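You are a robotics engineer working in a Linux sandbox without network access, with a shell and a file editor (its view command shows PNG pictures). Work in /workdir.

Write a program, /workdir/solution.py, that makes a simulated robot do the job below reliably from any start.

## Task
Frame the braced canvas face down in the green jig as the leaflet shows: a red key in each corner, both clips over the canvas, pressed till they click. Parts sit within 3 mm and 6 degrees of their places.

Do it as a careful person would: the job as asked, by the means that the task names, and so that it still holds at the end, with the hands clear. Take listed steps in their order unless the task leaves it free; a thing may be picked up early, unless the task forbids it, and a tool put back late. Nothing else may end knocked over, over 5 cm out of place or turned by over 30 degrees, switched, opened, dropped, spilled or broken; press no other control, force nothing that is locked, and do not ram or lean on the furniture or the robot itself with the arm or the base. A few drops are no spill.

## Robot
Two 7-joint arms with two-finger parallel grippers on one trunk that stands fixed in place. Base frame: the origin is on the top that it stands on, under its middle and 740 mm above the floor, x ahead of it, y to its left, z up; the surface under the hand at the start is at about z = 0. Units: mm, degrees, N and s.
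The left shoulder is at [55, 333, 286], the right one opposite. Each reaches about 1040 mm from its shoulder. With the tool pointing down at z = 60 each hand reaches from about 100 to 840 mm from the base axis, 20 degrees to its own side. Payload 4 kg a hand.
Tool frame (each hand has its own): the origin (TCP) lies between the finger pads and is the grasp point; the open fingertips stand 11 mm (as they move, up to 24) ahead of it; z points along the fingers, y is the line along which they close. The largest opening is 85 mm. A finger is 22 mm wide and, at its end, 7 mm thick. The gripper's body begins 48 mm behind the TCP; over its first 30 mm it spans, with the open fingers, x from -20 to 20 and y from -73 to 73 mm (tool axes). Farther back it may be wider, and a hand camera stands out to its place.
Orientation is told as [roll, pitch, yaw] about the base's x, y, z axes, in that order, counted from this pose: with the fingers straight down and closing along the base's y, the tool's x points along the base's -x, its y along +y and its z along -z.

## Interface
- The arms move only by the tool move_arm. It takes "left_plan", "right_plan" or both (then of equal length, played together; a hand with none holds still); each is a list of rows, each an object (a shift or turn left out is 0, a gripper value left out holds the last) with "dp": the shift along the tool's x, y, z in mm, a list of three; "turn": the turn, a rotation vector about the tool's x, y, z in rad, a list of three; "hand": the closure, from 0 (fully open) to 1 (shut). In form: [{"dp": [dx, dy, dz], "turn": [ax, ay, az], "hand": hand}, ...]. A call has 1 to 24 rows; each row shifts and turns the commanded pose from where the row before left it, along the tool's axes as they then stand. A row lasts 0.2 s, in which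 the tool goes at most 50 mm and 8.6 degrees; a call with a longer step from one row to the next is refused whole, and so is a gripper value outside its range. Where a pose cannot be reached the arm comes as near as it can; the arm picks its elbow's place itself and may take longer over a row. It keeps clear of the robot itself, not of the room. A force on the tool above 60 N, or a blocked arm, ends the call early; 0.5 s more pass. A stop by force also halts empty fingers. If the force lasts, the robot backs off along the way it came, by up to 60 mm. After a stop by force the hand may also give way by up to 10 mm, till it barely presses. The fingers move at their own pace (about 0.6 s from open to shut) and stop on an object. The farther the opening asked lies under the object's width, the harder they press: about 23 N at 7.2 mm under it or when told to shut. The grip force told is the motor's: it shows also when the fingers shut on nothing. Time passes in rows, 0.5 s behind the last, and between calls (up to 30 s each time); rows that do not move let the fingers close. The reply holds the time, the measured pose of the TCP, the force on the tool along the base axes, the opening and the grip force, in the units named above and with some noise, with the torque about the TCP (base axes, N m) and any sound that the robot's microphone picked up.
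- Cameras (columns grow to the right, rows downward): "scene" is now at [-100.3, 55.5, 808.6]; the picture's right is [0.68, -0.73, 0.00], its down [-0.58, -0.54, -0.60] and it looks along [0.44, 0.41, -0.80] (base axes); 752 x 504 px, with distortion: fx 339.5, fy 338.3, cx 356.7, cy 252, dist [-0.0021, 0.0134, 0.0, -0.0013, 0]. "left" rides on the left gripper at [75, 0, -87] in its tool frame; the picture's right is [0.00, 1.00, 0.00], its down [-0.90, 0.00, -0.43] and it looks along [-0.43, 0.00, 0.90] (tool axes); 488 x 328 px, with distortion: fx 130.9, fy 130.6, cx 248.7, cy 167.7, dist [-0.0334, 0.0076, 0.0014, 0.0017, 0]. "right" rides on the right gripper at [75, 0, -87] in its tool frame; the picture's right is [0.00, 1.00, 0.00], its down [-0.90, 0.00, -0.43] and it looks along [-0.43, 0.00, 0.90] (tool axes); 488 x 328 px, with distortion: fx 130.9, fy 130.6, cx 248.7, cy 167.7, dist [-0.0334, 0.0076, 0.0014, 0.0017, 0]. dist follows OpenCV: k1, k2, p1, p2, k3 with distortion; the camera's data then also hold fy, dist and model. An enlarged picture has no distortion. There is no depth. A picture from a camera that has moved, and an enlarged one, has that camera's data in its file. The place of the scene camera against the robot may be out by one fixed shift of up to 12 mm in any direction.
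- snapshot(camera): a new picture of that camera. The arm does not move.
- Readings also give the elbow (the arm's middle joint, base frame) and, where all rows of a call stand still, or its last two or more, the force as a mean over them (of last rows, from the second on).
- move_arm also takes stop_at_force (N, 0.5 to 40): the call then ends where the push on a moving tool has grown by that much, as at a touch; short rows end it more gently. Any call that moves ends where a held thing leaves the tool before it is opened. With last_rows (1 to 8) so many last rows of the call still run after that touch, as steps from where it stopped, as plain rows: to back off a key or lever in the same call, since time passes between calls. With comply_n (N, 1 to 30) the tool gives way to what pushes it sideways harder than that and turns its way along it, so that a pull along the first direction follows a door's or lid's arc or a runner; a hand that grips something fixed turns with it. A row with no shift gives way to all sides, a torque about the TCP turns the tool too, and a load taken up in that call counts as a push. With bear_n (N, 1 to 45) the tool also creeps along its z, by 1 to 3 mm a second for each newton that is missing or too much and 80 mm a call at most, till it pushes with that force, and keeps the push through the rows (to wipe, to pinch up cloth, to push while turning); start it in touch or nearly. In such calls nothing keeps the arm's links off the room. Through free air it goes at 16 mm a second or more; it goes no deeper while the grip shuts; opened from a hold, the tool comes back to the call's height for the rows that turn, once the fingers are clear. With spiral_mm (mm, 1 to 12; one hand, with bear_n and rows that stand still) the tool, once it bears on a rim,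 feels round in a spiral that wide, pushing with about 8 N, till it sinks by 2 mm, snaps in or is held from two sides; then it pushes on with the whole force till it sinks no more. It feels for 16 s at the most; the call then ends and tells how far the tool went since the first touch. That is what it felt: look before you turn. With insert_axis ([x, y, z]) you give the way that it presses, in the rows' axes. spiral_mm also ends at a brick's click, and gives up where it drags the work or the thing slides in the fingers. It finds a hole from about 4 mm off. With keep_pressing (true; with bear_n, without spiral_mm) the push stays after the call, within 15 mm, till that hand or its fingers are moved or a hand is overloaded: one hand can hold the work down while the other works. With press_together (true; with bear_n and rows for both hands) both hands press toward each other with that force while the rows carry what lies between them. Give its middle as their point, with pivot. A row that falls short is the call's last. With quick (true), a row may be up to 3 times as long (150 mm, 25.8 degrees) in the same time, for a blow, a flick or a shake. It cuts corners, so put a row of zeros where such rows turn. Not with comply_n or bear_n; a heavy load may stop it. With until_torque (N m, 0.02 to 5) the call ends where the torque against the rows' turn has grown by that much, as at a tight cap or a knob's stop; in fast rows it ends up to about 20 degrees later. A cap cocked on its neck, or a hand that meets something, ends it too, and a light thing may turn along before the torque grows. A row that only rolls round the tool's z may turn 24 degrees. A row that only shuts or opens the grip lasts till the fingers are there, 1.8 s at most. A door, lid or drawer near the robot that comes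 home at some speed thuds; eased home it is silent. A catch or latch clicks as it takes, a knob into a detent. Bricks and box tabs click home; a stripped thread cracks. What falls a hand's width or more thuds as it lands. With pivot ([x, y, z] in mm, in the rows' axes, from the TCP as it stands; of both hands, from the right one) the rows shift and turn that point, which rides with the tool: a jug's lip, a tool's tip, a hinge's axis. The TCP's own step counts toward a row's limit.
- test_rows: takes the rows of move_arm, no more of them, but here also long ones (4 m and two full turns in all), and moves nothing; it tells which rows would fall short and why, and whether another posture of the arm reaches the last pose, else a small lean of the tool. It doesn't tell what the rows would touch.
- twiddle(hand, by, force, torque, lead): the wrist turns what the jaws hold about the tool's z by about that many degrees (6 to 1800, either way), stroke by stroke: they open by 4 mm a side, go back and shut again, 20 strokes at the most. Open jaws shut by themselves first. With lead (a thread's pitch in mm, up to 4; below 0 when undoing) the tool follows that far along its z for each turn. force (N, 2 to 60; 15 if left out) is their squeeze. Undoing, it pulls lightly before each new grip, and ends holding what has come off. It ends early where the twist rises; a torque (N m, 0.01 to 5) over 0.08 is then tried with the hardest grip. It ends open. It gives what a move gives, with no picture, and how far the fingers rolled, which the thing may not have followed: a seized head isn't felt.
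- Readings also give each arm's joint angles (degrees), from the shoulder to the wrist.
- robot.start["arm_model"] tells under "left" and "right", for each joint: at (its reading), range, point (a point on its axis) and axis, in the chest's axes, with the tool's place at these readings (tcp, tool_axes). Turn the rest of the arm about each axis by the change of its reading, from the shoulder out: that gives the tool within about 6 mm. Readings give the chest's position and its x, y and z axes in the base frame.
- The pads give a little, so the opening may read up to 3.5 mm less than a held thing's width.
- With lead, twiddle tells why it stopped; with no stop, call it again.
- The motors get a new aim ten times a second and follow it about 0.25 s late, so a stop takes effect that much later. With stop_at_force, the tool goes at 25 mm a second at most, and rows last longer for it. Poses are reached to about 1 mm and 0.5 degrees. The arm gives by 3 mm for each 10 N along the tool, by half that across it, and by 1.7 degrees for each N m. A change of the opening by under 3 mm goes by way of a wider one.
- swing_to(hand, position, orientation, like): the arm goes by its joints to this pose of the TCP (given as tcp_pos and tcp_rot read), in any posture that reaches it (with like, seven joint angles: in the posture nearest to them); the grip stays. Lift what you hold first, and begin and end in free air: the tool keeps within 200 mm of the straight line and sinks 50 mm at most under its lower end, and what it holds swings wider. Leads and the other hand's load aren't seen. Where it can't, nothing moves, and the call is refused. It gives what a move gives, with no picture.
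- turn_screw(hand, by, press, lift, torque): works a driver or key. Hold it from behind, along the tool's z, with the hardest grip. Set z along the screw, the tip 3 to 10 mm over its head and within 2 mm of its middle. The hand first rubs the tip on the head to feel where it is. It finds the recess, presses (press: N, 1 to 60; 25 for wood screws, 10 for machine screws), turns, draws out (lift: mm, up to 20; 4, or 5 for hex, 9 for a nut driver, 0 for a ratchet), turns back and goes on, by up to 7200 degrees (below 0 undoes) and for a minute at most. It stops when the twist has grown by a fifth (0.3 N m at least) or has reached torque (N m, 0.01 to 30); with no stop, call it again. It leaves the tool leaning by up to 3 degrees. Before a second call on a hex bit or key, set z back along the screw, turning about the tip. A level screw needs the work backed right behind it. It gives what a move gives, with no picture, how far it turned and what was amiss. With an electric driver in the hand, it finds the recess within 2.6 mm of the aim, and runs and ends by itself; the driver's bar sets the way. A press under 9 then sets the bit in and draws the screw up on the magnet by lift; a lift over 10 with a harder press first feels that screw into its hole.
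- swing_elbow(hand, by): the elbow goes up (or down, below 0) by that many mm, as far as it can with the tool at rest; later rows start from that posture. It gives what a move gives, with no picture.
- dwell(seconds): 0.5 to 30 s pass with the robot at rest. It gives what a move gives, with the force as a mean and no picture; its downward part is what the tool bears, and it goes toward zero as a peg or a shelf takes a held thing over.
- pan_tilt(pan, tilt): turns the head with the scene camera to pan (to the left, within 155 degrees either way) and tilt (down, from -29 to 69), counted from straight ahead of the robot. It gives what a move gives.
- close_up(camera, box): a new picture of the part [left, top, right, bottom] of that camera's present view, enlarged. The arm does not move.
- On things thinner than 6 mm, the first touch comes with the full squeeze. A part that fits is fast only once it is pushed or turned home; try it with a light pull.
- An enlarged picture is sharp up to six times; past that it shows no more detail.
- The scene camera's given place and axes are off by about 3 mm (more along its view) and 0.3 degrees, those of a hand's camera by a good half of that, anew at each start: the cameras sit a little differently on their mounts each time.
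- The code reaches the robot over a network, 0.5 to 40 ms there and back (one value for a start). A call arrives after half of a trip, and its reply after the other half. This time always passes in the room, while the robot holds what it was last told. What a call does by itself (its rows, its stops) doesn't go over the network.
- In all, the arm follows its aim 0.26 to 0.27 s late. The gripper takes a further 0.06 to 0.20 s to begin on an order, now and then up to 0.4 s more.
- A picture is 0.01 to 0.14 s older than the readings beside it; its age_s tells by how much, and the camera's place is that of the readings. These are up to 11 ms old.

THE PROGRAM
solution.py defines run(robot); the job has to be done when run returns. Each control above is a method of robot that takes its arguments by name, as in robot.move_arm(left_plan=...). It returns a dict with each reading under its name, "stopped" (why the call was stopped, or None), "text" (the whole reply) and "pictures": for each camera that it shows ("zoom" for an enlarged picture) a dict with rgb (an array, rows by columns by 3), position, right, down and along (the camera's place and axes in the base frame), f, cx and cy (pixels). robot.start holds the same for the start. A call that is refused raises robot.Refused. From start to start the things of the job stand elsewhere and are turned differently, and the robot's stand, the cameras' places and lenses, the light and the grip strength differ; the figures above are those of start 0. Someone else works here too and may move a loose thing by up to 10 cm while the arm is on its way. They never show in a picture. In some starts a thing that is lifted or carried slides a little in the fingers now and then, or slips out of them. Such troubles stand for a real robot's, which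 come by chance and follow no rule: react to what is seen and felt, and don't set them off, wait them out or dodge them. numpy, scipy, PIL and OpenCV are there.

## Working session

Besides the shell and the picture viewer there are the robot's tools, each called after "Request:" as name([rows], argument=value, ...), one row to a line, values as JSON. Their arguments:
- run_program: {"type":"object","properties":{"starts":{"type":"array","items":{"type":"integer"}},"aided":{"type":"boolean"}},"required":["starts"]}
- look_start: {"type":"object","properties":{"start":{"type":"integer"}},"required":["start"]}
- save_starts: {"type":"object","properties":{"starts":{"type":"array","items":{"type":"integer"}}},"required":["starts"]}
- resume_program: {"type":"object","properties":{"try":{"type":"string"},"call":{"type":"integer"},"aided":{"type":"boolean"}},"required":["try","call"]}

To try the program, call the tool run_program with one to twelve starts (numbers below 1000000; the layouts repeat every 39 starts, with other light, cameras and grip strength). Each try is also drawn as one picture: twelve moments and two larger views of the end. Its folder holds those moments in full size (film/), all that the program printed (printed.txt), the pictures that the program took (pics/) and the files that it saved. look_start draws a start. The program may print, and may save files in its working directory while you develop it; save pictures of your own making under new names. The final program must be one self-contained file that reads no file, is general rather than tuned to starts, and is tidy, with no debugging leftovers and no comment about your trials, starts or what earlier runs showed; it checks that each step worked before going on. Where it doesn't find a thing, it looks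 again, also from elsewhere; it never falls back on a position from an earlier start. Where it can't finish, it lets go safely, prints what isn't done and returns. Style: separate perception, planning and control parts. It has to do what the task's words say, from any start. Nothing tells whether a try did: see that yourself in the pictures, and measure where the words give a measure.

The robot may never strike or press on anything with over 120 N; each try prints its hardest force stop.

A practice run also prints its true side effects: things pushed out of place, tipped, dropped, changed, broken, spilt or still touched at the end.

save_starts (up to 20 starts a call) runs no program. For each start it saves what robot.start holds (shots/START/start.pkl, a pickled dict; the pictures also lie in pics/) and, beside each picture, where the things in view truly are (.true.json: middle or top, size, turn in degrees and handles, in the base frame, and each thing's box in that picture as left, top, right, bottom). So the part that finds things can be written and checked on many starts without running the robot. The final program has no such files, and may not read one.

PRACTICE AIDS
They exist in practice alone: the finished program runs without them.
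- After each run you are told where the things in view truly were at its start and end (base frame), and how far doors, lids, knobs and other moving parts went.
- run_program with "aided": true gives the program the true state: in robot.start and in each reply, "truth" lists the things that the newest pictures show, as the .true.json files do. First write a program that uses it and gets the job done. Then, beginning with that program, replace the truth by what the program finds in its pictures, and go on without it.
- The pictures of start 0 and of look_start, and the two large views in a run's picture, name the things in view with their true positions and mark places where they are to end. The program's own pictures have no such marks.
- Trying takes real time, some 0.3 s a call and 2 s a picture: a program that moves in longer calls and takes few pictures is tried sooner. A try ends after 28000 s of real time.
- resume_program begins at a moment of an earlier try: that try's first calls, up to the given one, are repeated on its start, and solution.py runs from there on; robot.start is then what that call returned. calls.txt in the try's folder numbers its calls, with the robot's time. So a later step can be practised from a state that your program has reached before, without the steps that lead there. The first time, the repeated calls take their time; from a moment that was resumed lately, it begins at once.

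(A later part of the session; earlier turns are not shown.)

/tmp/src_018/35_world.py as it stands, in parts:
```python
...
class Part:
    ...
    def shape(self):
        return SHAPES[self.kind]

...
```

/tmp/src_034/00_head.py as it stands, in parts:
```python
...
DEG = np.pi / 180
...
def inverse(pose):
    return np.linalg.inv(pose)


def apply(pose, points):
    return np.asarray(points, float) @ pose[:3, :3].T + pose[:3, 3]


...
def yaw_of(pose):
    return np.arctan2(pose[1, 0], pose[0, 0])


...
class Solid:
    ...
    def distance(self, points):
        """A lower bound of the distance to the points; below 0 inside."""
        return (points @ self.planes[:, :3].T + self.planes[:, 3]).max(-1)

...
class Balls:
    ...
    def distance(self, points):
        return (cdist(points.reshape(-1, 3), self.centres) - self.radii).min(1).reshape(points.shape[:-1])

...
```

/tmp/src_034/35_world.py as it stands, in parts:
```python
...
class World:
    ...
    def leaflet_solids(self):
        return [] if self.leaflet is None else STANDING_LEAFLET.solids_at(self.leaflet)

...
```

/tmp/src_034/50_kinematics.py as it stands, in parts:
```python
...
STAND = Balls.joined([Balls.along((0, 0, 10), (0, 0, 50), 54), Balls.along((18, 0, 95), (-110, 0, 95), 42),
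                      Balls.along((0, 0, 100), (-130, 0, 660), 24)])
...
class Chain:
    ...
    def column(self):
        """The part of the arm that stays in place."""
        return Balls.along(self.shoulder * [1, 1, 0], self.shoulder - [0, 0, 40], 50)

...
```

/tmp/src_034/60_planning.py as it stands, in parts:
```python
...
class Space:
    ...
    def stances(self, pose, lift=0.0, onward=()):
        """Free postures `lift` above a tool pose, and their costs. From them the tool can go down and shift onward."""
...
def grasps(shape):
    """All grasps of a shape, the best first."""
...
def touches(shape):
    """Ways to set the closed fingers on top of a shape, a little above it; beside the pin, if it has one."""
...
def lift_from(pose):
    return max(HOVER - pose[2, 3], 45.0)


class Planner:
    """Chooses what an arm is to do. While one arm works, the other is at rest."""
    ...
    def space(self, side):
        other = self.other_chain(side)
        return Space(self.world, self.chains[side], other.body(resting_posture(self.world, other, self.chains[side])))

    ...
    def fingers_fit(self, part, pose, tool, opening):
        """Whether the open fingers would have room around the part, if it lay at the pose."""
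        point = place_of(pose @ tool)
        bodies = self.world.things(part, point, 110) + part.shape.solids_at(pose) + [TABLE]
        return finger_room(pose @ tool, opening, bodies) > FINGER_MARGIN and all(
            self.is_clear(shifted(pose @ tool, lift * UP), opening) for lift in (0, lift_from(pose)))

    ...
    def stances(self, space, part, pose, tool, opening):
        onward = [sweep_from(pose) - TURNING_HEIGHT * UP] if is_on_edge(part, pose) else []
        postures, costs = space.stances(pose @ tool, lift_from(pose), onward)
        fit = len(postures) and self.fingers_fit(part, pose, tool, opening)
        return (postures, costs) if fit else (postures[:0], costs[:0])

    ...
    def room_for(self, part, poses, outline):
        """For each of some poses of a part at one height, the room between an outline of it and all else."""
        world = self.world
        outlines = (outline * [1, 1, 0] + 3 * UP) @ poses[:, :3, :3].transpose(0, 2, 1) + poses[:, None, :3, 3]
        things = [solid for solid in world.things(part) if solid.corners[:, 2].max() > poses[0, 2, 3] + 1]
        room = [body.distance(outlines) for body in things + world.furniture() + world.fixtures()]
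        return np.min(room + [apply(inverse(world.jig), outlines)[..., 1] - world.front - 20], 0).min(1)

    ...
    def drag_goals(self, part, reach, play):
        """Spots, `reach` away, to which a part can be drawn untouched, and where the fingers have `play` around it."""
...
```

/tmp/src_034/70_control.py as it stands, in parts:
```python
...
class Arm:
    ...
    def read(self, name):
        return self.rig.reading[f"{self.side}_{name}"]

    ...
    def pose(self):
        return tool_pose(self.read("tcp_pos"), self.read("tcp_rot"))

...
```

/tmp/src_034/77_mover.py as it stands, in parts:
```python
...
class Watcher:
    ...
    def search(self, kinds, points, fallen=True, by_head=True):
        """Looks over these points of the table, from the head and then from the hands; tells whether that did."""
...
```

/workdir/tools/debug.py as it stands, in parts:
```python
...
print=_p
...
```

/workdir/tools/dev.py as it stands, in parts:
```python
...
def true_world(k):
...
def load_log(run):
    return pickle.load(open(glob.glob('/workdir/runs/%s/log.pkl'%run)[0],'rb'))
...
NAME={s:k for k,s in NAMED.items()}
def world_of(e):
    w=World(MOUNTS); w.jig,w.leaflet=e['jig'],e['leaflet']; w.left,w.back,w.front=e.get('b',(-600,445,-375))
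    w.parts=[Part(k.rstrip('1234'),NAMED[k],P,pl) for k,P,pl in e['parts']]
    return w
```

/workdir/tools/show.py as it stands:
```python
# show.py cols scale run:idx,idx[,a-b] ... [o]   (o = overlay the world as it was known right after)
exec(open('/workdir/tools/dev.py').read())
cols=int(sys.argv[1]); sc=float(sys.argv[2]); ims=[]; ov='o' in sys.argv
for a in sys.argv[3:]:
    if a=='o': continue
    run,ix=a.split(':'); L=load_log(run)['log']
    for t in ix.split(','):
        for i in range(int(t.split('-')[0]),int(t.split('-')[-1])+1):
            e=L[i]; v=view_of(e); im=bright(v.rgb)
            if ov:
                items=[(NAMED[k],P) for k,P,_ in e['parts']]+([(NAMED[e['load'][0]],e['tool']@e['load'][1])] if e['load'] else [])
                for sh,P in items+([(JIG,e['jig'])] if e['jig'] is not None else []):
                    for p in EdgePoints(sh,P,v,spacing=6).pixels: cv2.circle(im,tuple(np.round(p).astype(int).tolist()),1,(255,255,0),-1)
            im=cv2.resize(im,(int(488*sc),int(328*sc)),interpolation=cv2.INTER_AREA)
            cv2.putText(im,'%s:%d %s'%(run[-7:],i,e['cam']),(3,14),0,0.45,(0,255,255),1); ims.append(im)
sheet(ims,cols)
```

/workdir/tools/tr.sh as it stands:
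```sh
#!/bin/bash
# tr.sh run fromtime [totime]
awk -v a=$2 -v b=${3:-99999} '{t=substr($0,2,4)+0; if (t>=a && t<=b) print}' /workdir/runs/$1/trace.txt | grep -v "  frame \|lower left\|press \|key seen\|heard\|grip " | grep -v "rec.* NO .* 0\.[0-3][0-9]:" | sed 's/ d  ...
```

Request:
run_program(starts=[199,202,208,213,236], aided=true)

```text
start 199: the program ran to its end; ended at 1280 s after 627 calls; force stops 0; side effects: none; picture: runs/034_start199/film.png
truly, at the start (base frame, mm): long frame moulding middle [520.0, 351.0, 15.0], turned -65.0 degrees; butterfly key middle [474.0, 726.0, 8.0], turned -143.0 degrees; short frame moulding middle [138.0, 131.0, 11.0], turned -48.0 degrees; butterfly key middle [565.0, 477.0, 8.0], turned -41.0 degrees; long frame moulding middle [335.0, 579.0, 15.0], turned -123.0 degrees; butterfly key middle [619.0, 456.0, 8.0], turned -164.0 degrees; short frame moulding middle [155.0, 3.0, 11.0], turned 140.0 degrees; butterfly key middle [221.0, 430.0, 8.0], turned 171.0 degrees; braced canvas middle [125.0, -140.0, 8.0], turned -39.0 degrees; canvas clip middle [190.0, 336.0, 8.0], turned -42.0 degrees; canvas clip middle [722.0, 395.0, 8.0], turned -96.0 degrees; picture frame leaflet middle [558.0, 30.0, 133.0], turned -131.0 degrees
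truly, at the end (base frame, mm): long frame moulding middle [406.0, 160.0, 27.0], turned 45.0 degrees; butterfly key middle [484.0, 234.0, 26.0], turned 90.0 degrees; short frame moulding middle [276.0, 142.0, 23.0], turned -45.0 degrees; butterfly key middle [369.0, 350.0, 26.0], turned 176.0 degrees; long frame moulding middle [295.0, 272.0, 27.0], turned -135.0 degrees; butterfly key middle [332.0, 82.0, 26.0], turned 179.0 degrees; short frame moulding middle [424.0, 289.0, 23.0], turned 135.0 degrees; butterfly key middle [217.0, 198.0, 26.0], turned -90.0 degrees; braced canvas middle [350.0, 217.0, 26.0], turned 45.0 degrees; canvas clip middle [446.0, 83.0, 7.0], turned -93.0 degrees; canvas clip middle [439.0, 167.0, 31.0], turned 34.0 degrees
[1241|626] Giving up: no clip can be brought to its place
[1280|627] Not fitted: 2 x clip
[1280|627] END real 2068 cpu 530 pics 313 fitted 9

start 202: the program ran to its end; ended at 959 s after 555 calls; force stops 0; side effects: none; picture: runs/034_start202/film.png
truly, at the start (base frame, mm): long frame moulding middle [266.0, 95.0, 15.0], turned 1.0 degrees; butterfly key middle [275.0, 329.0, 8.0], turned 109.0 degrees; short frame moulding middle [235.0, -294.0, 11.0], turned -177.0 degrees; butterfly key middle [89.0, 167.0, 8.0], turned -104.0 degrees; long frame moulding middle [307.0, 193.0, 15.0], turned -2.0 degrees; butterfly key middle [195.0, 268.0, 8.0], turned 89.0 degrees; short frame moulding middle [362.0, -390.0, 11.0], turned -7.0 degrees; butterfly key middle [353.0, 281.0, 8.0], turned -146.0 degrees; braced canvas middle [238.0, -517.0, 8.0], turned 4.0 degrees; canvas clip middle [12.0, 179.0, 8.0], turned -30.0 degrees; canvas clip middle [438.0, 269.0, 8.0], turned 28.0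 degrees; picture frame leaflet middle [587.0, -25.0, 133.0], turned -86.0 degrees; grooved post middle [264.0, -769.0, 79.0], turned 180.0 degrees; square pot rim middle [230.0, -663.0, 9.0], turned -90.0 degrees; grooved post middle [264.0, -827.0, 79.0], turned 180.0 degrees; grooved post middle [206.0, -769.0, 79.0], turned 180.0 degrees
truly, at the end (base frame, mm): long frame moulding middle [374.0, -100.0, 27.0], turned 90.0 degrees; butterfly key middle [214.0, 8.0, 26.0], turned 45.0 degrees; short frame moulding middle [296.0, 5.0, 23.0], turned 180.0 degrees; butterfly key middle [213.0, -206.0, 26.0], turned -46.0 degrees; long frame moulding middle [217.0, -99.0, 27.0], turned -90.0 degrees; butterfly key middle [377.0, 8.0, 26.0], turned 135.0 degrees; short frame moulding middle [295.0, -203.0, 23.0], turned 0.0 degrees; butterfly key middle [377.0, -207.0, 26.0], turned -136.0 degrees; braced canvas middle [295.0, -98.0, 26.0], turned 90.0 degrees; canvas clip middle [228.0, -99.0, 42.0], turned -90.0 degrees; canvas clip middle [363.0, -100.0, 42.0], turned 90.0 degrees
[ 243|170] REFUSED swing_to was refused: it found no way there; nothing moved
[ 959|554] The frame is finished.
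[ 959|554] END real 1372 cpu 177 pics 198 fitted 11

start 208: the program ran to its end; ended at 727 s after 463 calls; force stops 0; side effects: none; picture: runs/034_start208/film.png
truly, at the start (base frame, mm): long frame moulding middle [338.0, 181.0, 15.0], turned -4.0 degrees; butterfly key middle [153.0, 95.0, 8.0], turned -7.0 degrees; short frame moulding middle [365.0, -204.0, 11.0], turned -170.0 degrees; butterfly key middle [319.0, 474.0, 8.0], turned -76.0 degrees; long frame moulding middle [303.0, 305.0, 15.0], turned 1.0 degrees; butterfly key middle [202.0, 357.0, 8.0], turned 160.0 degrees; short frame moulding middle [245.0, -286.0, 11.0], turned -178.0 degrees; butterfly key middle [276.0, 372.0, 8.0], turned 146.0 degrees; braced canvas middle [287.0, -409.0, 8.0], turned -166.0 degrees; canvas clip middle [91.0, 251.0, 8.0], turned 119.0 degrees; canvas clip middle [377.0, 382.0, 8.0], turned 29.0 degrees; picture frame leaflet middle [609.0, 71.0, 133.0], turned -87.0 degrees
truly, at the end (base frame, mm): long frame moulding middle [373.0, 0.0, 27.0], turned 90.0 degrees; butterfly key middle [213.0, -107.0, 26.0], turned -44.0 degrees; short frame moulding middle [295.0, 104.0, 23.0], turned -180.0 degrees; butterfly key middle [213.0, 107.0, 26.0], turned 45.0 degrees; long frame moulding middle [216.0, 0.0, 27.0], turned -90.0 degrees; butterfly key middle [377.0, -107.0, 26.0], turned 45.0 degrees; short frame moulding middle [295.0, -104.0, 23.0], turned 0.0 degrees; butterfly key middle [376.0, 107.0, 26.0], turned 134.0 degrees; braced canvas middle [295.0, 0.0, 26.0], turned -90.0 degrees; canvas clip middle [227.0, 0.0, 42.0], turned -87.0 degrees; canvas clip middle [362.0, 0.0, 42.0], turned 90.0 degrees
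[ 610|397] REFUSED swing_to was refused: it found no way there; nothing moved
[ 727|462] The frame is finished.
[ 727|462] END real 1036 cpu 118 pics 179 fitted 11

start 213: the program ran to its end; ended at 637 s after 453 calls; force stops 0; side effects: none; picture: runs/034_start213/film.png
truly, at the start (base frame, mm): long frame moulding middle [508.0, 356.0, 15.0], turned -44.0 degrees; butterfly key middle [381.0, 509.0, 8.0], turned 142.0 degrees; short frame moulding middle [187.0, 111.0, 11.0], turned 136.0 degrees; butterfly key middle [645.0, 403.0, 8.0], turned -47.0 degrees; long frame moulding middle [558.0, 411.0, 15.0], turned -43.0 degrees; butterfly key middle [670.0, 589.0, 8.0], turned -171.0 degrees; short frame moulding middle [138.0, -20.0, 11.0], turned 138.0 degrees; butterfly key middle [566.0, 578.0, 8.0], turned 177.0 degrees; braced canvas middle [103.0, -139.0, 8.0], turned -46.0 degrees; canvas clip middle [227.0, 398.0, 8.0], turned 91.0 degrees; canvas clip middle [437.0, 637.0, 8.0], turned -157.0 degrees; picture frame leaflet middle [561.0, 60.0, 133.0], turned -138.0 degrees
truly, at the end (base frame, mm): long frame moulding middle [407.0, 161.0, 27.0], turned 45.0 degrees; butterfly key middle [216.0, 196.0, 26.0], turned -90.0 degrees; short frame moulding middle [424.0, 289.0, 23.0], turned 135.0 degrees; butterfly key middle [484.0, 234.0, 26.0], turned -89.0 degrees; long frame moulding middle [294.0, 270.0, 27.0], turned -135.0 degrees; butterfly key middle [333.0, 82.0, 26.0], turned -178.0 degrees; short frame moulding middle [277.0, 142.0, 23.0], turned -45.0 degrees; butterfly key middle [368.0, 349.0, 26.0], turned -176.0 degrees; braced canvas middle [351.0, 217.0, 26.0], turned 45.0 degrees; canvas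 clip middle [399.0, 168.0, 42.0], turned 45.0 degrees; canvas clip middle [302.0, 262.0, 42.0], turned -135.0 degrees
[ 637|453] The frame is finished.
[ 637|453] END real 955 cpu 83 pics 173 fitted 11

start 236: the program ran to its end; ended at 1123 s after 620 calls; force stops 0; side effects: none; picture: runs/034_start236/film.png
truly, at the start (base frame, mm): long frame moulding middle [310.0, 500.0, 15.0], turned 2.0 degrees; butterfly key middle [511.0, 730.0, 8.0], turned -85.0 degrees; short frame moulding middle [154.0, 140.0, 11.0], turned 143.0 degrees; butterfly key middle [378.0, 606.0, 8.0], turned 24.0 degrees; long frame moulding middle [106.0, 612.0, 15.0], turned 166.0 degrees; butterfly key middle [132.0, 517.0, 8.0], turned -126.0 degrees; short frame moulding middle [275.0, 17.0, 11.0], turned -180.0 degrees; braced canvas middle [259.0, -100.0, 8.0], turned -9.0 degrees; canvas clip middle [481.0, 575.0, 8.0], turned -170.0 degrees; canvas clip middle [276.0, 654.0, 8.0], turned 62.0 degrees; picture frame leaflet middle [563.0, 298.0, 133.0], turned -93.0 degrees; square pot rim middle [230.0, -263.0, 9.0], turned -90.0 degrees
truly, at the end (base frame, mm): long frame moulding middle [216.0, 300.0, 27.0], turned -90.0 degrees; butterfly key middle [377.0, 192.0, 26.0], turned -135.0 degrees; short frame moulding middle [294.0, 404.0, 23.0], turned -180.0 degrees; butterfly key middle [213.0, 192.0, 26.0], turned 136.0 degrees; long frame moulding middle [373.0, 299.0, 27.0], turned 90.0 degrees; butterfly key middle [213.0, 407.0, 26.0], turned 44.0 degrees; short frame moulding middle [295.0, 196.0, 23.0], turned 0.0 degrees; butterfly key middle [377.0, 406.0, 26.0], turned 135.0 degrees; braced canvas middle [293.0, 300.0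, 26.0], turned 90.0 degrees; canvas clip middle [362.0, 299.0, 42.0], turned 90.0 degrees; canvas clip middle [227.0, 300.0, 42.0], turned -89.0 degrees
[ 605|396] REFUSED swing_to was refused: it found no way there; nothing moved
[ 605|396] REFUSED swing_to was refused: it found no way there; nothing moved
[1123|618] The frame is finished.
[1123|618] END real 1675 cpu 306 pics 248 fitted 11
```

```bash
cd /workdir; grep -v "^  park\|^layout\|total" /tmp/plan_all.txt | cut -c1-140 | head -40; grep -c total /tmp/plan_all.txt; tools/tr.sh 034_start199 600 | cut -c1-170 | tail -90
```

```text
/workdir/tools/plan_all.py:21: RuntimeWarning: invalid value encountered in arccos
  lean=np.degrees(np.arccos(-tr.grasp.tool[2,2]))
   key [522. 615.] left -> None [400. 100.] lean 12 gc 3.2 cost 5.1  1/3s 2/5s t 0.8
   long moulding [311. 497.] left -> 0 [214. 300.] lean 36 gc 3.7 cost 5.6  1/2s 1/3s t 0.4
   clip [480. 586.] left -> None [360.   0.] lean 0 gc 0.5 cost 2.5  2/2s 3/3s t 2.1
   short moulding [ 380. -173.] left -> None [ 120. -140.] lean 0 gc 5.0 cost 5.6  1/3s 1/1s t 4.0
   key [ 60. 405.] left -> None [134. 436.] lean 60 gc 5.0 cost 8.3  2/7s DRAG t 7.4
   clip [130. 351.] left -> None [ 120. -140.] lean 36 gc 8.2 cost 11.7  1/3s 2/4s t 2.7
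   long moulding [365. 484.] left -> None [ 80. 160.] lean 12 gc 3.0 cost 6.8  2/10s 2/5s t 1.6
   clip [ 70. 430.] left -> 0 [216. 300.] lean 36 gc 3.7 cost 7.2  2/8s 1/4s t 0.2
   long moulding [275. 674.] left -> 0 [164. 350.] lean 36 gc 4.5 cost 7.2  1/4s 1/2s t 1.2
   key [ 48. 792.] left -> 2 [163. 457.] lean 36 gc 3.7 cost 6.8  2/11s 1/1s t 0.5
   key [ 62. 703.] left -> None [390.  50.] lean 0 gc 0.0 cost 1.4  2/4s 2/7s t 0.9
   clip [  3. 639.] left -> 0 [166. 350.] lean 36 gc 4.0 cost 8.3  2/9s 2/4s t 0.6
   key [319.  55.] right -> None [360. 120.] lean 12 gc 4.7 cost 5.8  1/2s 1/3s t 1.6
   long moulding [339. 531.] left -> None [356. 490.] lean 12 gc 1.0 cost 3.0 1/8s 2/5s DRAG t 4.5
   key [289. 159.] right -> None [ 360. -220.] lean 36 gc 7.7 cost 11.3  1/10s 2/4s t 2.1
   key [214. 377.] right -> None [360. 120.] lean 12 gc 3.2 cost 4.3  1/4s 1/2s t 1.0
   long moulding [224. 488.] left -> 0 [214. 300.] lean 36 gc 3.7 cost 5.6  1/2s 1/3s t 0.3
   clip [101. 257.] right -> 1 [374.   0.] lean 24 gc 3.0 cost 6.0 2/4s 1/5s 1/2s t 0.4
   clip [ 33. 473.] left -> None [400. 620.] lean 24 gc 2.3 cost 4.1  1/5s 1/3s t 1.6
   long moulding [195. 515.] left -> 0 [214. 300.] lean 36 gc 3.7 cost 5.6  1/2s 1/4s t 0.3
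   short moulding [ 99. 107.] right -> None [360.   0.] lean 0 gc 0.0 cost 1.9 2/4s 1/4s 1/1s t 2.6
   clip [287. 723.] left -> 0 [216. 300.] lean 24 gc 3.0 cost 4.6  1/2s 1/4s t 0.7
   key [ 65. 455.] left -> 3 [213. 293.] lean 36 gc 3.7 cost 6.3  1/5s 1/5s t 0.1
   key [79. 35.] left -> 3 [ 213. -157.] lean 12 gc 3.2 cost 5.8 1/3s 2/4s 1/3s t 0.5
   key [193. 400.] right -> None [360. 120.] lean 24 gc 4.5 cost 7.9  1/6s 1/6s t 3.0
   key [280.  60.] right -> None [400. 120.] lean 36 gc 8.2 cost 10.2  1/4s 1/2s t 2.5
20
[ 712|431] Setback: dropped in practice
[ 712|434]   rec clip OK (431.8 171.0 34.0|33.1) 0.80:0.80  [180]
[ 712|434] PLAN clip1 None 27.5s
[ 712|434] PLAN clip right (431.8 171.0 34.0|33.1) -> 1 (406.6 159.1 34.0|44.7) lean 0 gc 0.2 open 34 cost 0.5 0.9s
[ 751|437]   rec clip OK (431.5 171.1 34.0|32.4) 0.80:0.80  [181]
[ 760|443] DROP clip [439.3 184.7 117.6] 182
[ 762|445] Setback: dropped in practice
[ 762|447]   rec clip1 OK (417.4 183.1 34.0|-45.4) 0.56:0.56 alt 0.24 0.55 0.41 0.25 0.27 0.24 [183]
[ 762|448]   rec clip2 NO (336.3 121.8 33.3|133.7) 0.42:0.42 alt 0.29 0.31 0.31 0.28 0.29 [184]
[ 762|449]   rec clip2 NO (381.5 166.5 33.3|134.3) 0.44:0.44 alt 0.21 0.43 0.24 0.29 0.26 [185]
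[ 777|450] see [439.5 183.5   0. ] 146 right 186
[ 777|454]   rec clip2 OK (380.3 194.7 32.7|-134.6 t9) 0.53:0.53 alt 0.32 0.30 0.46 0.34 0.28 0.31 0.25 0.30 [189]
[ 792|455] see [439.5 183.5   0. ] 146 right 190
[ 792|459]   rec clip2 OK (377.2 192.9 33.3|-139.5) 0.51:0.51 alt 0.30 0.50 0.24 0.30 0.26 [193]
[ 792|460]   rec clip1 NO (439.7 167.5 34.0|-57.4) 0.44:0.44 alt 0.39 0.51 0.40 0.44 0.48 0.39 0.31 0.36 [194]
[ 811|465]   rec clip1 OK (332.5 349.2 24.7|-45.8) 0.67:0.67 alt 0.53 0.69 0.61 0.60 0.46 0.41 0.47 [197]
[ 811|466]   rec clip1 OK (332.5 349.2 24.7|-45.8) 0.66:0.66 alt 0.68 0.21 0.34 0.57 0.46 0.42 0.48 0.36 0.45 [198]
[ 811|467]   rec clip2 OK (333.4 349.3 24.0|136.4 t5) 0.69:0.69 alt 0.69 0.56 0.54 0.60 0.62 0.47 0.45 0.40 0.45 [199]
[ 811|468]   rec clip1 NO (439.5 169.3 34.0|-57.1) 0.47:0.47 alt 0.28 0.29 0.40 0.47 0.34 0.29 [200]
[ 811|469]   rec clip2 NO (363.3 310.4 33.3|-48.4) 0.47:0.47 alt 0.27 0.35 0.22 0.24 0.24 [201]
[ 826|474]   rec clip1 NO (439.5 169.6 34.0|-57.2) 0.46:0.46 alt 0.30 0.31 0.39 0.46 0.38 0.30 [205]
[ 826|475]   rec clip2 OK (332.3 349.8 24.7|134.2) 0.70:0.70 alt 0.53 0.67 0.64 0.70 0.45 0.42 0.46 [206]
[ 844|476] see [676.6 224.2   0. ] 6 left 207
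[ 848|478] see [351.6 370.3  29.7] 1 left 208
[ 848|480]   rec clip2 OK (215.4 234.9 24.7|-46.5) 0.61:0.61 alt 0.44 0.59 0.53 0.39 0.38 0.38 [209]
[ 848|482]   rec clip1 NO (366.8 316.4 33.3|-135.8) 0.44:0.44 alt 0.27 0.43 0.27 0.28 0.21 [211]
[ 859|483] see [451.4 174.1  44.6] 1 left 212
[ 859|484] FOUND False 10 cpu 25
[ 859|495]   rec clip OK (-43.0 -134.6 0.0|129.5) 0.54:0.54 alt 0.46 0.51 0.37 0.44 [223]
[ 859|496]   rec clip OK (-43.0 -134.5 0.0|126.0) 0.56:0.56 alt 0.37 0.62 0.61 0.42 [224]
[ 888|502]   rec clip1 NO (439.7 171.2 34.0|-56.5) 0.48:0.48 alt 0.36 0.30 0.42 0.45 0.36 [229]
[ 888|503]   rec clip1 OK (352.0 372.0 24.7|136.1) 0.65:0.65 alt 0.50 0.63 0.64 0.44 0.41 0.47 [230]
[ 888|504]   rec clip2 OK (21.9 356.0 0.0|-9.3) 0.54:0.54 alt 0.33 0.52 0.55 0.44 [231]
[ 917|512]   rec clip NO (85.9 -17.8 0.0|102.8) 0.43:0.43 alt 0.43 0.53 0.34 0.28 [237]
[ 917|513]   rec clip2 OK (-97.7 -81.3 0.0|-49.6) 0.56:0.56 alt 0.45 0.34 0.30 0.35 [238]
[ 917|514]   rec clip3 NO (63.5 27.7 0.0|-0.8) 0.42:0.42 alt 0.33 0.29 0.40 0.39 [239]
[ 917|515]   rec clip NO (86.3 25.3 0.0|69.8) 0.40:0.40 alt 0.21 0.20 0.35 0.35 [240]
[ 917|517]   rec clip2 NO (-110.2 -93.5 0.0|-48.1) 0.46:0.46 alt 0.26 0.27 0.44 0.32 [242]
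[ 932|523]   rec clip1 OK (51.9 394.9 0.0|-33.9) 0.60:0.60 alt 0.42 0.48 0.23 0.17 [247]
[ 944|525] see [206.5 511.2   0. ] 104 left 249
[ 959|530] see [-88.7 -85.8   7.1] 1 left 252
[ 959|532]   rec clip1 OK (-94.7 -80.1 0.0|-130.9) 0.54:0.54 alt 0.43 0.40 0.31 0.33 [253]
[ 959|532] see [787.1 113.8   0. ] 80 None 254
[ 973|534] see [352.1 373.5  29.7] 1 left 254
[ 973|537]   rec clip1 NO (356.2 323.6 33.3|135.4) 0.48:0.48 alt 0.28 0.50 0.26 0.30 0.25 [256]
[ 973|538]   rec clip2 OK (396.8 356.8 24.4|-133.3) 0.68:0.68 alt 0.65 0.30 0.34 0.57 0.65 0.42 0.42 0.39 0.29 [257]
[ 973|539]   rec clip1 NO (359.3 84.8 31.5|-44.7 t27) 0.49:0.49 alt 0.50 0.29 0.22 0.00 0.15 0.39 0.16 0.24 0.34 [258]
[ 973|540]   rec clip1 NO (431.7 331.6 12.0|-130.2) 0.49:0.49 alt 0.36 0.36 0.10 0.30 0.31 0.41 0.21 0.32 [259]
[ 973|541]   rec clip1 OK (445.2 318.0 12.0|-131.3) 0.50:0.50 alt 0.37 0.52 0.32 0.37 0.35 [260]
[ 973|542]   rec clip2 NO (377.7 197.5 32.7|-136.2 t7) 0.41:0.41 alt 0.38 0.32 0.26 0.26 0.31 0.26 [261]
[1009|544] see [-74.6  25.1   0. ] 4 left 262
[1016|546] see [ 24.3 395.5   7.1] 1 left 263
[1016|547] see [649.8 -74.7   0. ] 64 None 264
[1026|549] see [87.7 -8.1  5. ] 1 left 264
[1026|550] FOUND False 10 cpu 115
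[1032|551] see [302.4 265.6  39. ] 1 left 265
[1036|553] see [302.4 265.6  39. ] 1 left 266
[1049|559] see [399.6 166.2  39. ] 1 right 269
[1053|561] see [399.6 166.2  39. ] 1 right 270
[1064|567] see [361.9 283.8   0. ] 213 left 273
[1084|575] see [724.7 486.1   0. ] 213 left 280
[1103|583] see [ 85.1 190.6   0. ] 188 left 286
[1103|588]   rec clip1 NO (-69.3 -160.8 0.0|-39.5) 0.44:0.44 alt 0.37 0.40 0.28 0.36 [290]
[1103|590]   rec clip1 OK (-79.5 -171.7 0.0|-41.4) 0.53:0.53 alt 0.26 0.34 0.40 0.25 [292]
[1103|591]   rec clip2 OK (-24.7 -143.7 0.0|-38.3) 0.53:0.53 alt 0.42 0.49 0.28 0.27 [293]
[1103|592]   rec clip1 NO (39.2 -63.2 0.0|177.3) 0.46:0.46 alt 0.31 0.39 0.28 0.23 [294]
[1103|593]   rec clip1 OK (-79.3 -171.4 0.0|-39.8) 0.55:0.55 alt 0.48 0.39 0.27 0.22 [295]
[1129|594] see [ -45.5 -171.4    0. ] 185 left 296
[1129|599]   rec clip2 OK (-149.8 -135.1 0.0|44.3) 0.55:0.55 alt 0.37 0.45 0.32 0.31 [300]
[1129|600]   rec clip1 NO (-48.0 -147.2 0.0|134.2) 0.48:0.48 alt 0.27 0.47 0.25 0.28 [301]
[1129|601]   rec clip NO (-93.6 -87.9 0.0|136.8) 0.41:0.41 alt 0.32 0.37 0.28 0.35 [302]
[1129|602]   rec clip2 OK (-12.5 -366.1 0.0|-134.7) 0.56:0.56 alt 0.53 0.42 0.35 0.31 [303]
[1129|603]   rec clip1 NO (9.0 -365.8 0.0|-140.0) 0.48:0.48 alt 0.40 0.36 0.25 0.25 [304]
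[1129|604]   rec clip2 NO (-79.2 -178.0 0.0|134.8) 0.50:0.50 alt 0.35 0.46 0.30 0.30 [305]
[1129|604]   route 3 2.7s
[1165|607] see [ 36.7 375.8   0. ] 62 left 306
[1188|611] see [611.5 483.5   0. ] 15 left 308
[1196|614] see [  9.9 -77.    0. ] 4 left 309
[1206|617] see [465.6 815.1   0. ] 10 left 310
[1206|618]   route 3 1.2s
[1218|621] see [ 199.4 -414.     0. ] 162 left 311
[1218|622] see [700.6 -15.5   0. ] 64 None 312
[1218|622] see [ 530.9 -192.9    0. ] 55 None 312
[1218|622]   route 3 0.0s
[1241|625] see [1044.6  315.3    0. ] 15 left 312
[1241|626] FOUND False 10 cpu 117
[1241|626] PLAN clip1 None 29.1s
[1241|626] Giving up: no clip can be brought to its place
[1280|627] Not fitted: 2 x clip
[1280|627] END real 2068 cpu 530 pics 313 fitted 9
```

View /workdir/runs/034_start199/film.png

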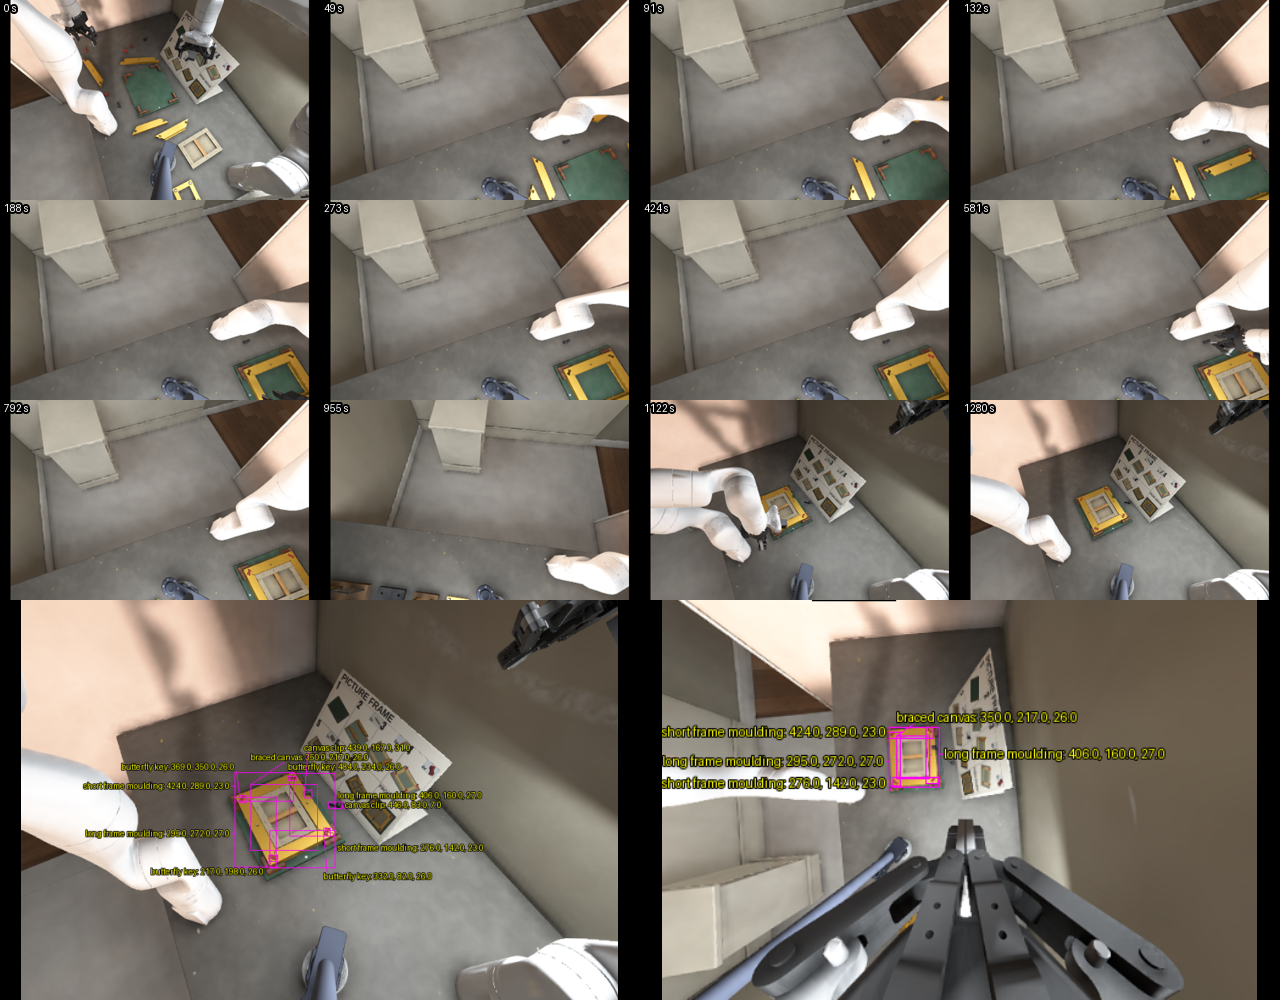

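```bash
cd /workdir; tools/tr.sh 034_start199 480 715 | cut -c1-170 | tail -50; python3 tools/show.py 3 0.8 034_start199:183,194,200,205,229,177
```

```text
[ 495|344]   rec canvas OK (125.1 -140.5 -0.1|-39.3) 0.92:0.88 0.87 0.90 0.90  139..143
[ 506|353]   inhand canvas 0.70:0.65 0.65 (1.3 -0.4 0.2|-0.1 -0.1 0.2) [144, 145, 146]
[ 516|364]   rec canvas OK (350.3 216.9 18.1|44.8) 0.88:0.76 0.75 0.87 0.86  147..151
[ 516|364] FITTED canvas 0 (-0.7 -0.7 0.0|180.0) 151
[ 516|364] PLAN clip left (713.5 396.3 0.0|-95.1) -> 1 (406.6 159.1 34.0|44.7) lean 0 gc 0.0 open 34 cost 1.7 0.5s
[ 522|367]   rec clip OK (710.4 396.1 0.0|-95.8) 0.78:0.78  [152]
[ 542|374] DROP clip [439.9 168.  117.1] 153
[ 544|376] Setback: dropped in practice
[ 544|380]   rec clip2 OK (362.5 208.2 33.3|-143.5) 0.54:0.54 alt 0.33 0.50 0.29 0.28 0.30 0.29 [156]
[ 544|381]   rec clip2 OK (359.3 211.6 33.3|41.7) 0.46:0.46 alt 0.23 0.25 0.33 0.31 0.35 0.28 0.36 0.28 0.26 [157]
[ 561|382] see [440.  168.7   0. ] 151 left 158
[ 561|385]   rec clip OK (496.6 121.4 0.0|64.3) 0.78:0.78  [160]
[ 561|385] PLAN clip right (182.9 329.1 0.0|-42.0) -> 1 (406.6 159.1 34.0|44.7) lean -12 gc 1.2 open 34 cost 3.7 0.8s
[ 581|389]   rec clip OK (182.1 327.6 0.0|-41.0) 0.81:0.81  [161]
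[ 595|395] DROP clip [424.8 137.7 115.2] 162
[ 598|397] Setback: dropped in practice
[ 598|400]   rec clip1 OK (445.6 71.7 0.0|-2.6) 0.68:0.68 alt 0.38 0.64 0.41 0.54 [164]
[ 598|401]   rec clip2 OK (428.6 213.1 32.7|134.1 t8) 0.52:0.52 alt 0.46 0.30 0.39 0.23 0.29 0.26 [165]
[ 598|402]   rec clip2 OK (340.0 125.2 32.7|134.8 t9) 0.59:0.59 alt 0.51 0.33 0.36 0.48 0.35 0.32 0.29 0.30 0.29 [166]
[ 598|403]   rec clip2 OK (489.9 204.7 23.3|134.4 t10) 0.64:0.64 alt 0.50 0.43 0.42 0.66 0.43 0.44 0.48 0.39 0.41 [167]
[ 598|404]   rec clip2 OK (490.1 205.2 23.8|134.1 t8) 0.63:0.63 alt 0.53 0.32 0.31 0.74 0.37 0.40 0.41 0.33 0.75 [168]
[ 598|405]   rec clip1 OK (444.9 62.5 0.0|-1.2) 0.68:0.68 alt 0.41 0.57 0.37 0.49 [169]
[ 618|406] see [425.2 138.1   0. ] 151 right 170
[ 618|410]   rec clip1 OK (375.8 189.4 33.3|45.1) 0.61:0.61 alt 0.27 0.55 0.28 0.31 0.28 [173]
[ 618|411]   rec clip1 OK (445.9 71.4 0.0|-3.0) 0.68:0.68 alt 0.27 0.37 0.30 0.28 [174]
[ 618|411] PLAN clip1 None 28.7s
[ 618|411] PLAN clip right (496.6 121.4 0.0|64.3) -> None (470.8 110.7 0.0|64.3) lean 0 gc 0.0 open 0 cost 1.6 9.0s
[ 660|414]   rec clip OK (497.1 121.4 0.0|65.3) 0.78:0.78  [175]
[ 669|419]   dragged to (471.3 110.7 0.0|65.3)
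[ 669|419] PLAN clip1 None 25.9s
[ 669|419] PLAN clip right (471.3 110.7 0.0|65.3) -> 1 (406.6 159.1 34.0|44.7) lean -12 gc 0.7 open 34 cost 2.5 0.5s
[ 698|422]   rec clip1 OK (445.6 71.3 0.0|-2.8) 0.69:0.69 alt 0.30 0.28 0.31 0.33 [176]
[ 698|423]   rec clip OK (478.4 114.4 0.0|64.4) 0.79:0.79  [177]
[ 710|429] DROP clip [432.8 173.2 112.4] 178
[ 712|431] Setback: dropped in practice
[ 712|434]   rec clip OK (431.8 171.0 34.0|33.1) 0.80:0.80  [180]
[ 712|434] PLAN clip1 None 27.5s
[ 712|434] PLAN clip right (431.8 171.0 34.0|33.1) -> 1 (406.6 159.1 34.0|44.7) lean 0 gc 0.2 open 34 cost 0.5 0.9s
```

View /workdir/view/a.png

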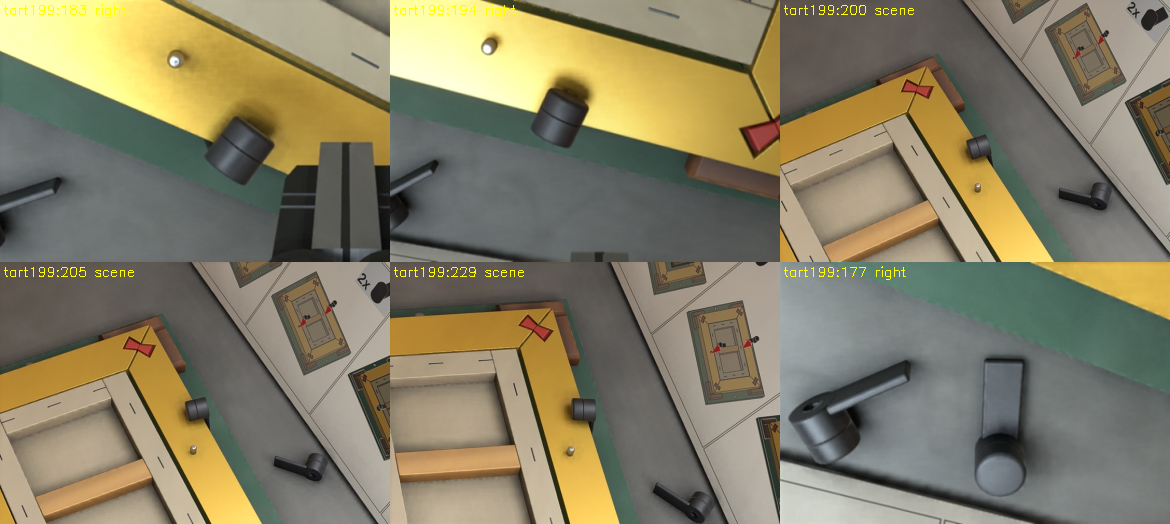

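```bash
cd /workdir; python3 - <<'E'
import glob,re,collections
c=collections.Counter(); n=0; runs=0
for f in sorted(glob.glob('runs/0[12][0-9]_*/trace.txt')+glob.glob('runs/03[0-2]_*/trace.txt')):
    t=open(f).read()
    if 'DROP' in t or 'hook' in t: continue
    runs+=1; last=None
    for l in t.splitlines():
        m=re.search(r'PLAN (\w+( moulding)?)',l)
        if m: last=re.sub(r'\d','',m.group(1))
        if 'STOPPED' in l and ('left the' in l or 'no longer' in l or 'slip' in l or 'held' in l): c[last]+=1; ex=l
print(runs,c); print(ex[:200])
E
grep -h REFUSED -A1 runs/034*/trace.txt | cut -c1-330
```

```text
95 Counter({'key': 12, 'short moulding': 10, 'long moulding': 9, 'canvas': 6, None: 5, 'clip': 3})
[ 809|453] STOPPED move_arm stopped in row 1 (left hand): the held thing left the tool; the commanded pose is now the measured one [array([374.3,  -1.9, 108.6])]
[ 243|170] REFUSED swing_to was refused: it found no way there; nothing moved
[ 243|170]   from [array([ -0.2,  20. ,  14.2, 131.2, -25.2,  38.1, -39.6]), array([ 38.3,  -7.9,  -1.3,  61.9,  -0.2, 100.2,   0.1])] {'hand': array('left', dtype='<U4'), 'position': array([221.9, 183.2,  90.6]), 'orientation': array([ 0., 60., 45.]), 'like': array([  33.2,   68.8,   60.9,  125.7,  -51.9,  104. , -146.4])}
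--
[ 610|397] REFUSED swing_to was refused: it found no way there; nothing moved
[ 610|397]   from [array([-22. ,  -7.9,   2. ,  61.8,   0.8, 100.3,  -0.8]), array([ 38. ,  -7.8,  -1. ,  61.9,  -1. , 100. ,   0.8])] {'hand': array('right', dtype='<U5'), 'position': array([ 186.8, -256.4,   97.4]), 'orientation': array([ 0., 60.,  0.]), 'like': array([-10. ,  55.3, -29.7, 114.6,   5.6,  73.5, 153.7])}
--
[ 605|396] REFUSED swing_to was refused: it found no way there; nothing moved
[ 605|396]   from [array([-46.9,  27.2, -43.1, 128. ,  11.6,  33.5, -92.8]), array([ 42. ,  -7.9,   1.4,  61.8,   0.3, 100.2,  -0.3])] {'hand': array('left', dtype='<U4'), 'position': array([-73.8, 467.3, 118.8]), 'orientation': array([  0. , -12. , -44.6]), 'like': array([-97.4,  16.6,  45.9, 137.7, -14.8,  43.6,  19.9])}
--
[ 605|396] REFUSED swing_to was refused: it found no way there; nothing moved
[ 605|396]   from [array([-46.9,  27.2, -43.1, 128. ,  11.6,  33.5, -92.8]), array([ 42. ,  -7.9,   1.4,  61.8,   0.3, 100.2,  -0.3])] {'hand': array('left', dtype='<U4'), 'position': array([ 94.1, 519.1, 261.1]), 'orientation': array([  0. , -12. ,  -3.1]), 'like': array([-107.3,  -12.3,   -6.2,  127.2,  -13.9,   68.6,  -70.1])
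```

```bash
cd /workdir; cat tools/dev.py
```

```text
import glob, pickle, json, time, sys
for f in sorted(glob.glob('/workdir/src/*.py')):
    exec(compile(open(f).read(), f, 'exec'))
MOUNTS=[STAND]+[Balls.along((60,y,0),(60,y,246),50) for y in (330,-330)]
np.set_printoptions(suppress=True,precision=2,linewidth=200)
def overlay(view, items, sc=2, gain=1.0):
    im=np.clip(view.rgb[:,:,::-1]*gain,0,255).astype(np.uint8)
    im=cv2.resize(im,None,fx=sc,fy=sc,interpolation=cv2.INTER_CUBIC)
    for shape,pose in items:
        e=EdgePoints(shape,pose,view,spacing=5)
        for p in e.pixels: cv2.circle(im,tuple(np.round((p+0.5)*sc-0.5).astype(int).tolist()),0 if sc<2 else 1,(255,255,0),-1)
    return im
def sheet(ims,cols,name='view/a.png'):
    h=max(i.shape[0] for i in ims); w=max(i.shape[1] for i in ims)
    ims=[cv2.copyMakeBorder(i,0,h-i.shape[0],0,w-i.shape[1],cv2.BORDER_CONSTANT) for i in ims]
    while len(ims)%cols: ims.append(ims[0]*0)
    cv2.imwrite('/workdir/'+name,np.vstack([np.hstack(ims[i:i+cols]) for i in range(0,len(ims),cols)]))
def tool_of(e):
    T=np.eye(4); T[:3,:3]=e['R']; T[:3,3]=e['p']; return T
KIND={'long frame moulding':'long moulding','short frame moulding':'short moulding','butterfly key':'key','braced canvas':'canvas','canvas clip':'clip'}
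def truth_pose(t):
    k=KIND[t['name']]; P=flat(t['centre'][0],t['centre'][1],0,t['yaw']*DEG)
    return P@flat(0,{'long moulding':-3.5,'short moulding':-3.5,'clip':-11.5}.get(k,0))
def truths(layout):
    out=[]
    for f in sorted(glob.glob('/workdir/shots/%d/pics/*.true.json'%layout)):
        for t in json.load(open(f))['things']:
            if t['name'] in KIND:
                P=truth_pose(t)
                if not any(k==KIND[t['name']] and norm(P[:3,3]-Q[:3,3])<5 for k,Q in out): out.append((KIND[t['name']],P))
    return out
def tiles(start):
    d=pickle.load(open('/workdir/runs/014_start%d/tiles.pkl'%start,'rb'))
    vs=[View(dict(rgb=e['rgb'],f=e['f'][0],fy=e['f'][1],cx=e['c'][0]+.5,cy=e['c'][1]+.5),e['pose'],[Balls(*e['occ'])]) for e in d['log']]
    return d,vs
def true_world(k):
    s=pickle.load(open('/workdir/shots/%d/start.pkl'%k,'rb')); JJ=pickle.load(open('/workdir/tools/jigs.pkl','rb'))
    w=World(MOUNTS); w.jig=JJ[k]; w.left,w.back,w.front=-600,445,-375
    x,y=w.jig[:2,3]; yaw=round(yaw_of(w.jig)/DEG/45)*45; w.jig=flat(round((x-45)/50)*50+45,round(y/50)*50,0,-np.pi/2) if yaw==-90 else flat(347,217,0,yaw*DEG)
    C={a:Chain(s['arm_model'][a],s['chest position']) for a in ('left','right')}
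    q={a:np.radians(s[a+'_joint angles']) for a in C}
    p=s['pictures']['scene']; v=View(p,camera_pose(p),[Balls.joined([C[a].body(q[a]) for a in C])])
    w.leaflet=find_leaflet(w.jig,v)
    w.parts=[Part(kk,SHAPES[kk],P) for kk,P in truths(k)+([('key',flat(60.1,405.2,0,47*DEG))] if k==3 else [])]
    return w,C,q
def load_log(run):
    return pickle.load(open(glob.glob('/workdir/runs/%s/log.pkl'%run)[0],'rb'))
def view_of(e):
    occ=[Balls(a,b) if t=='B' else Solid(a,b) for t,a,b in e['occ']]
    return View(dict(rgb=cv2.imdecode(e['png'],1),f=e['f'][0],fy=e['f'][1],cx=e['c'][0]+.5,cy=e['c'][1]+.5),e['pose'],occ)
def bright(rgb):
    g=200/max(np.percentile(rgb,97),1); return np.clip(rgb[:,:,::-1]*max(g,1),0,255).astype(np.uint8).copy()
NAMED={k+('' if i==0 else str(i)):s for k,l in LIES.items() for i,s in enumerate(l)}
NAME={s:k for k,s in NAMED.items()}
def world_of(e):
    w=World(MOUNTS); w.jig,w.leaflet=e['jig'],e['leaflet']; w.left,w.back,w.front=e.get('b',(-600,445,-375))
    w.parts=[Part(k.rstrip('1234'),NAMED[k],P,pl) for k,P,pl in e['parts']]
    return w
```

```bash
cd /workdir; cat > /tmp/n1.py <<'E'
exec(open('/workdir/tools/dev.py').read())
L=load_log('034_start199')['log']; w=world_of(L[190]); _,C,q=true_world(4)
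w.mounts=[STAND]+[c.column() for c in C.values()]
P=Planner(w,C); part=[p for p in w.parts if p.kind=='clip'][0]
print(NAME[part.shape],(inverse(w.jig)@part.pose)[:3,3],yaw_of(inverse(w.jig)@part.pose)/DEG,'leaf',(inverse(w.jig)@w.leaflet)[:3,3],yaw_of(inverse(w.jig)@w.leaflet)/DEG)
print('room',P.room_for(part,part.pose[None],part.shape.skin), 'leaflet dist',w.leaflet_solids()[0].distance(apply(part.pose,part.shape.skin)).min())
sp={s:P.space(s) for s in C}
n=[0,0,0]
for g in grasps(part.shape):
    st=[len(sp[s].stances(part.pose@g.tool,lift_from(part.pose))[0]) for s in C]
    ff=P.fingers_fit(part,part.pose,g.tool,g.opening)
    n[0]+=any(st); n[1]+=ff; n[2]+=any(st) and ff
print('grasps',len(grasps(part.shape)),n)
n=[0,0,0]
for g in touches(part.shape):
    st=[len(sp[s].stances(part.pose@g.tool,lift_from(part.pose))[0]) for s in C]
    ff=P.fingers_fit(part,part.pose,g.tool,g.opening)
    n[0]+=any(st); n[1]+=ff; n[2]+=any(st) and ff
print('touch',len(touches(part.shape)),n)
for play in (23,10):
  for reach in (45,28,80,15,160): print(play,reach,len(P.drag_goals(part,reach,play)))
E
timeout 500 python3 /tmp/n1.py
```

```text
clip1 [ 34.31 169.77   0.  ] 132.41256912684284 leaf [-11.18 186.2    0.  ] 4.0788896355926765
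room [1.33] leaflet dist 10.248462815830806
grasps 720 [0, np.int64(64), 0]
touch 648 [40, np.int64(408), 40]
23 45 0
23 28 0
23 80 0
23 15 0
23 160 0
10 45 0
10 28 0
10 80 0
10 15 0
10 160 0
```

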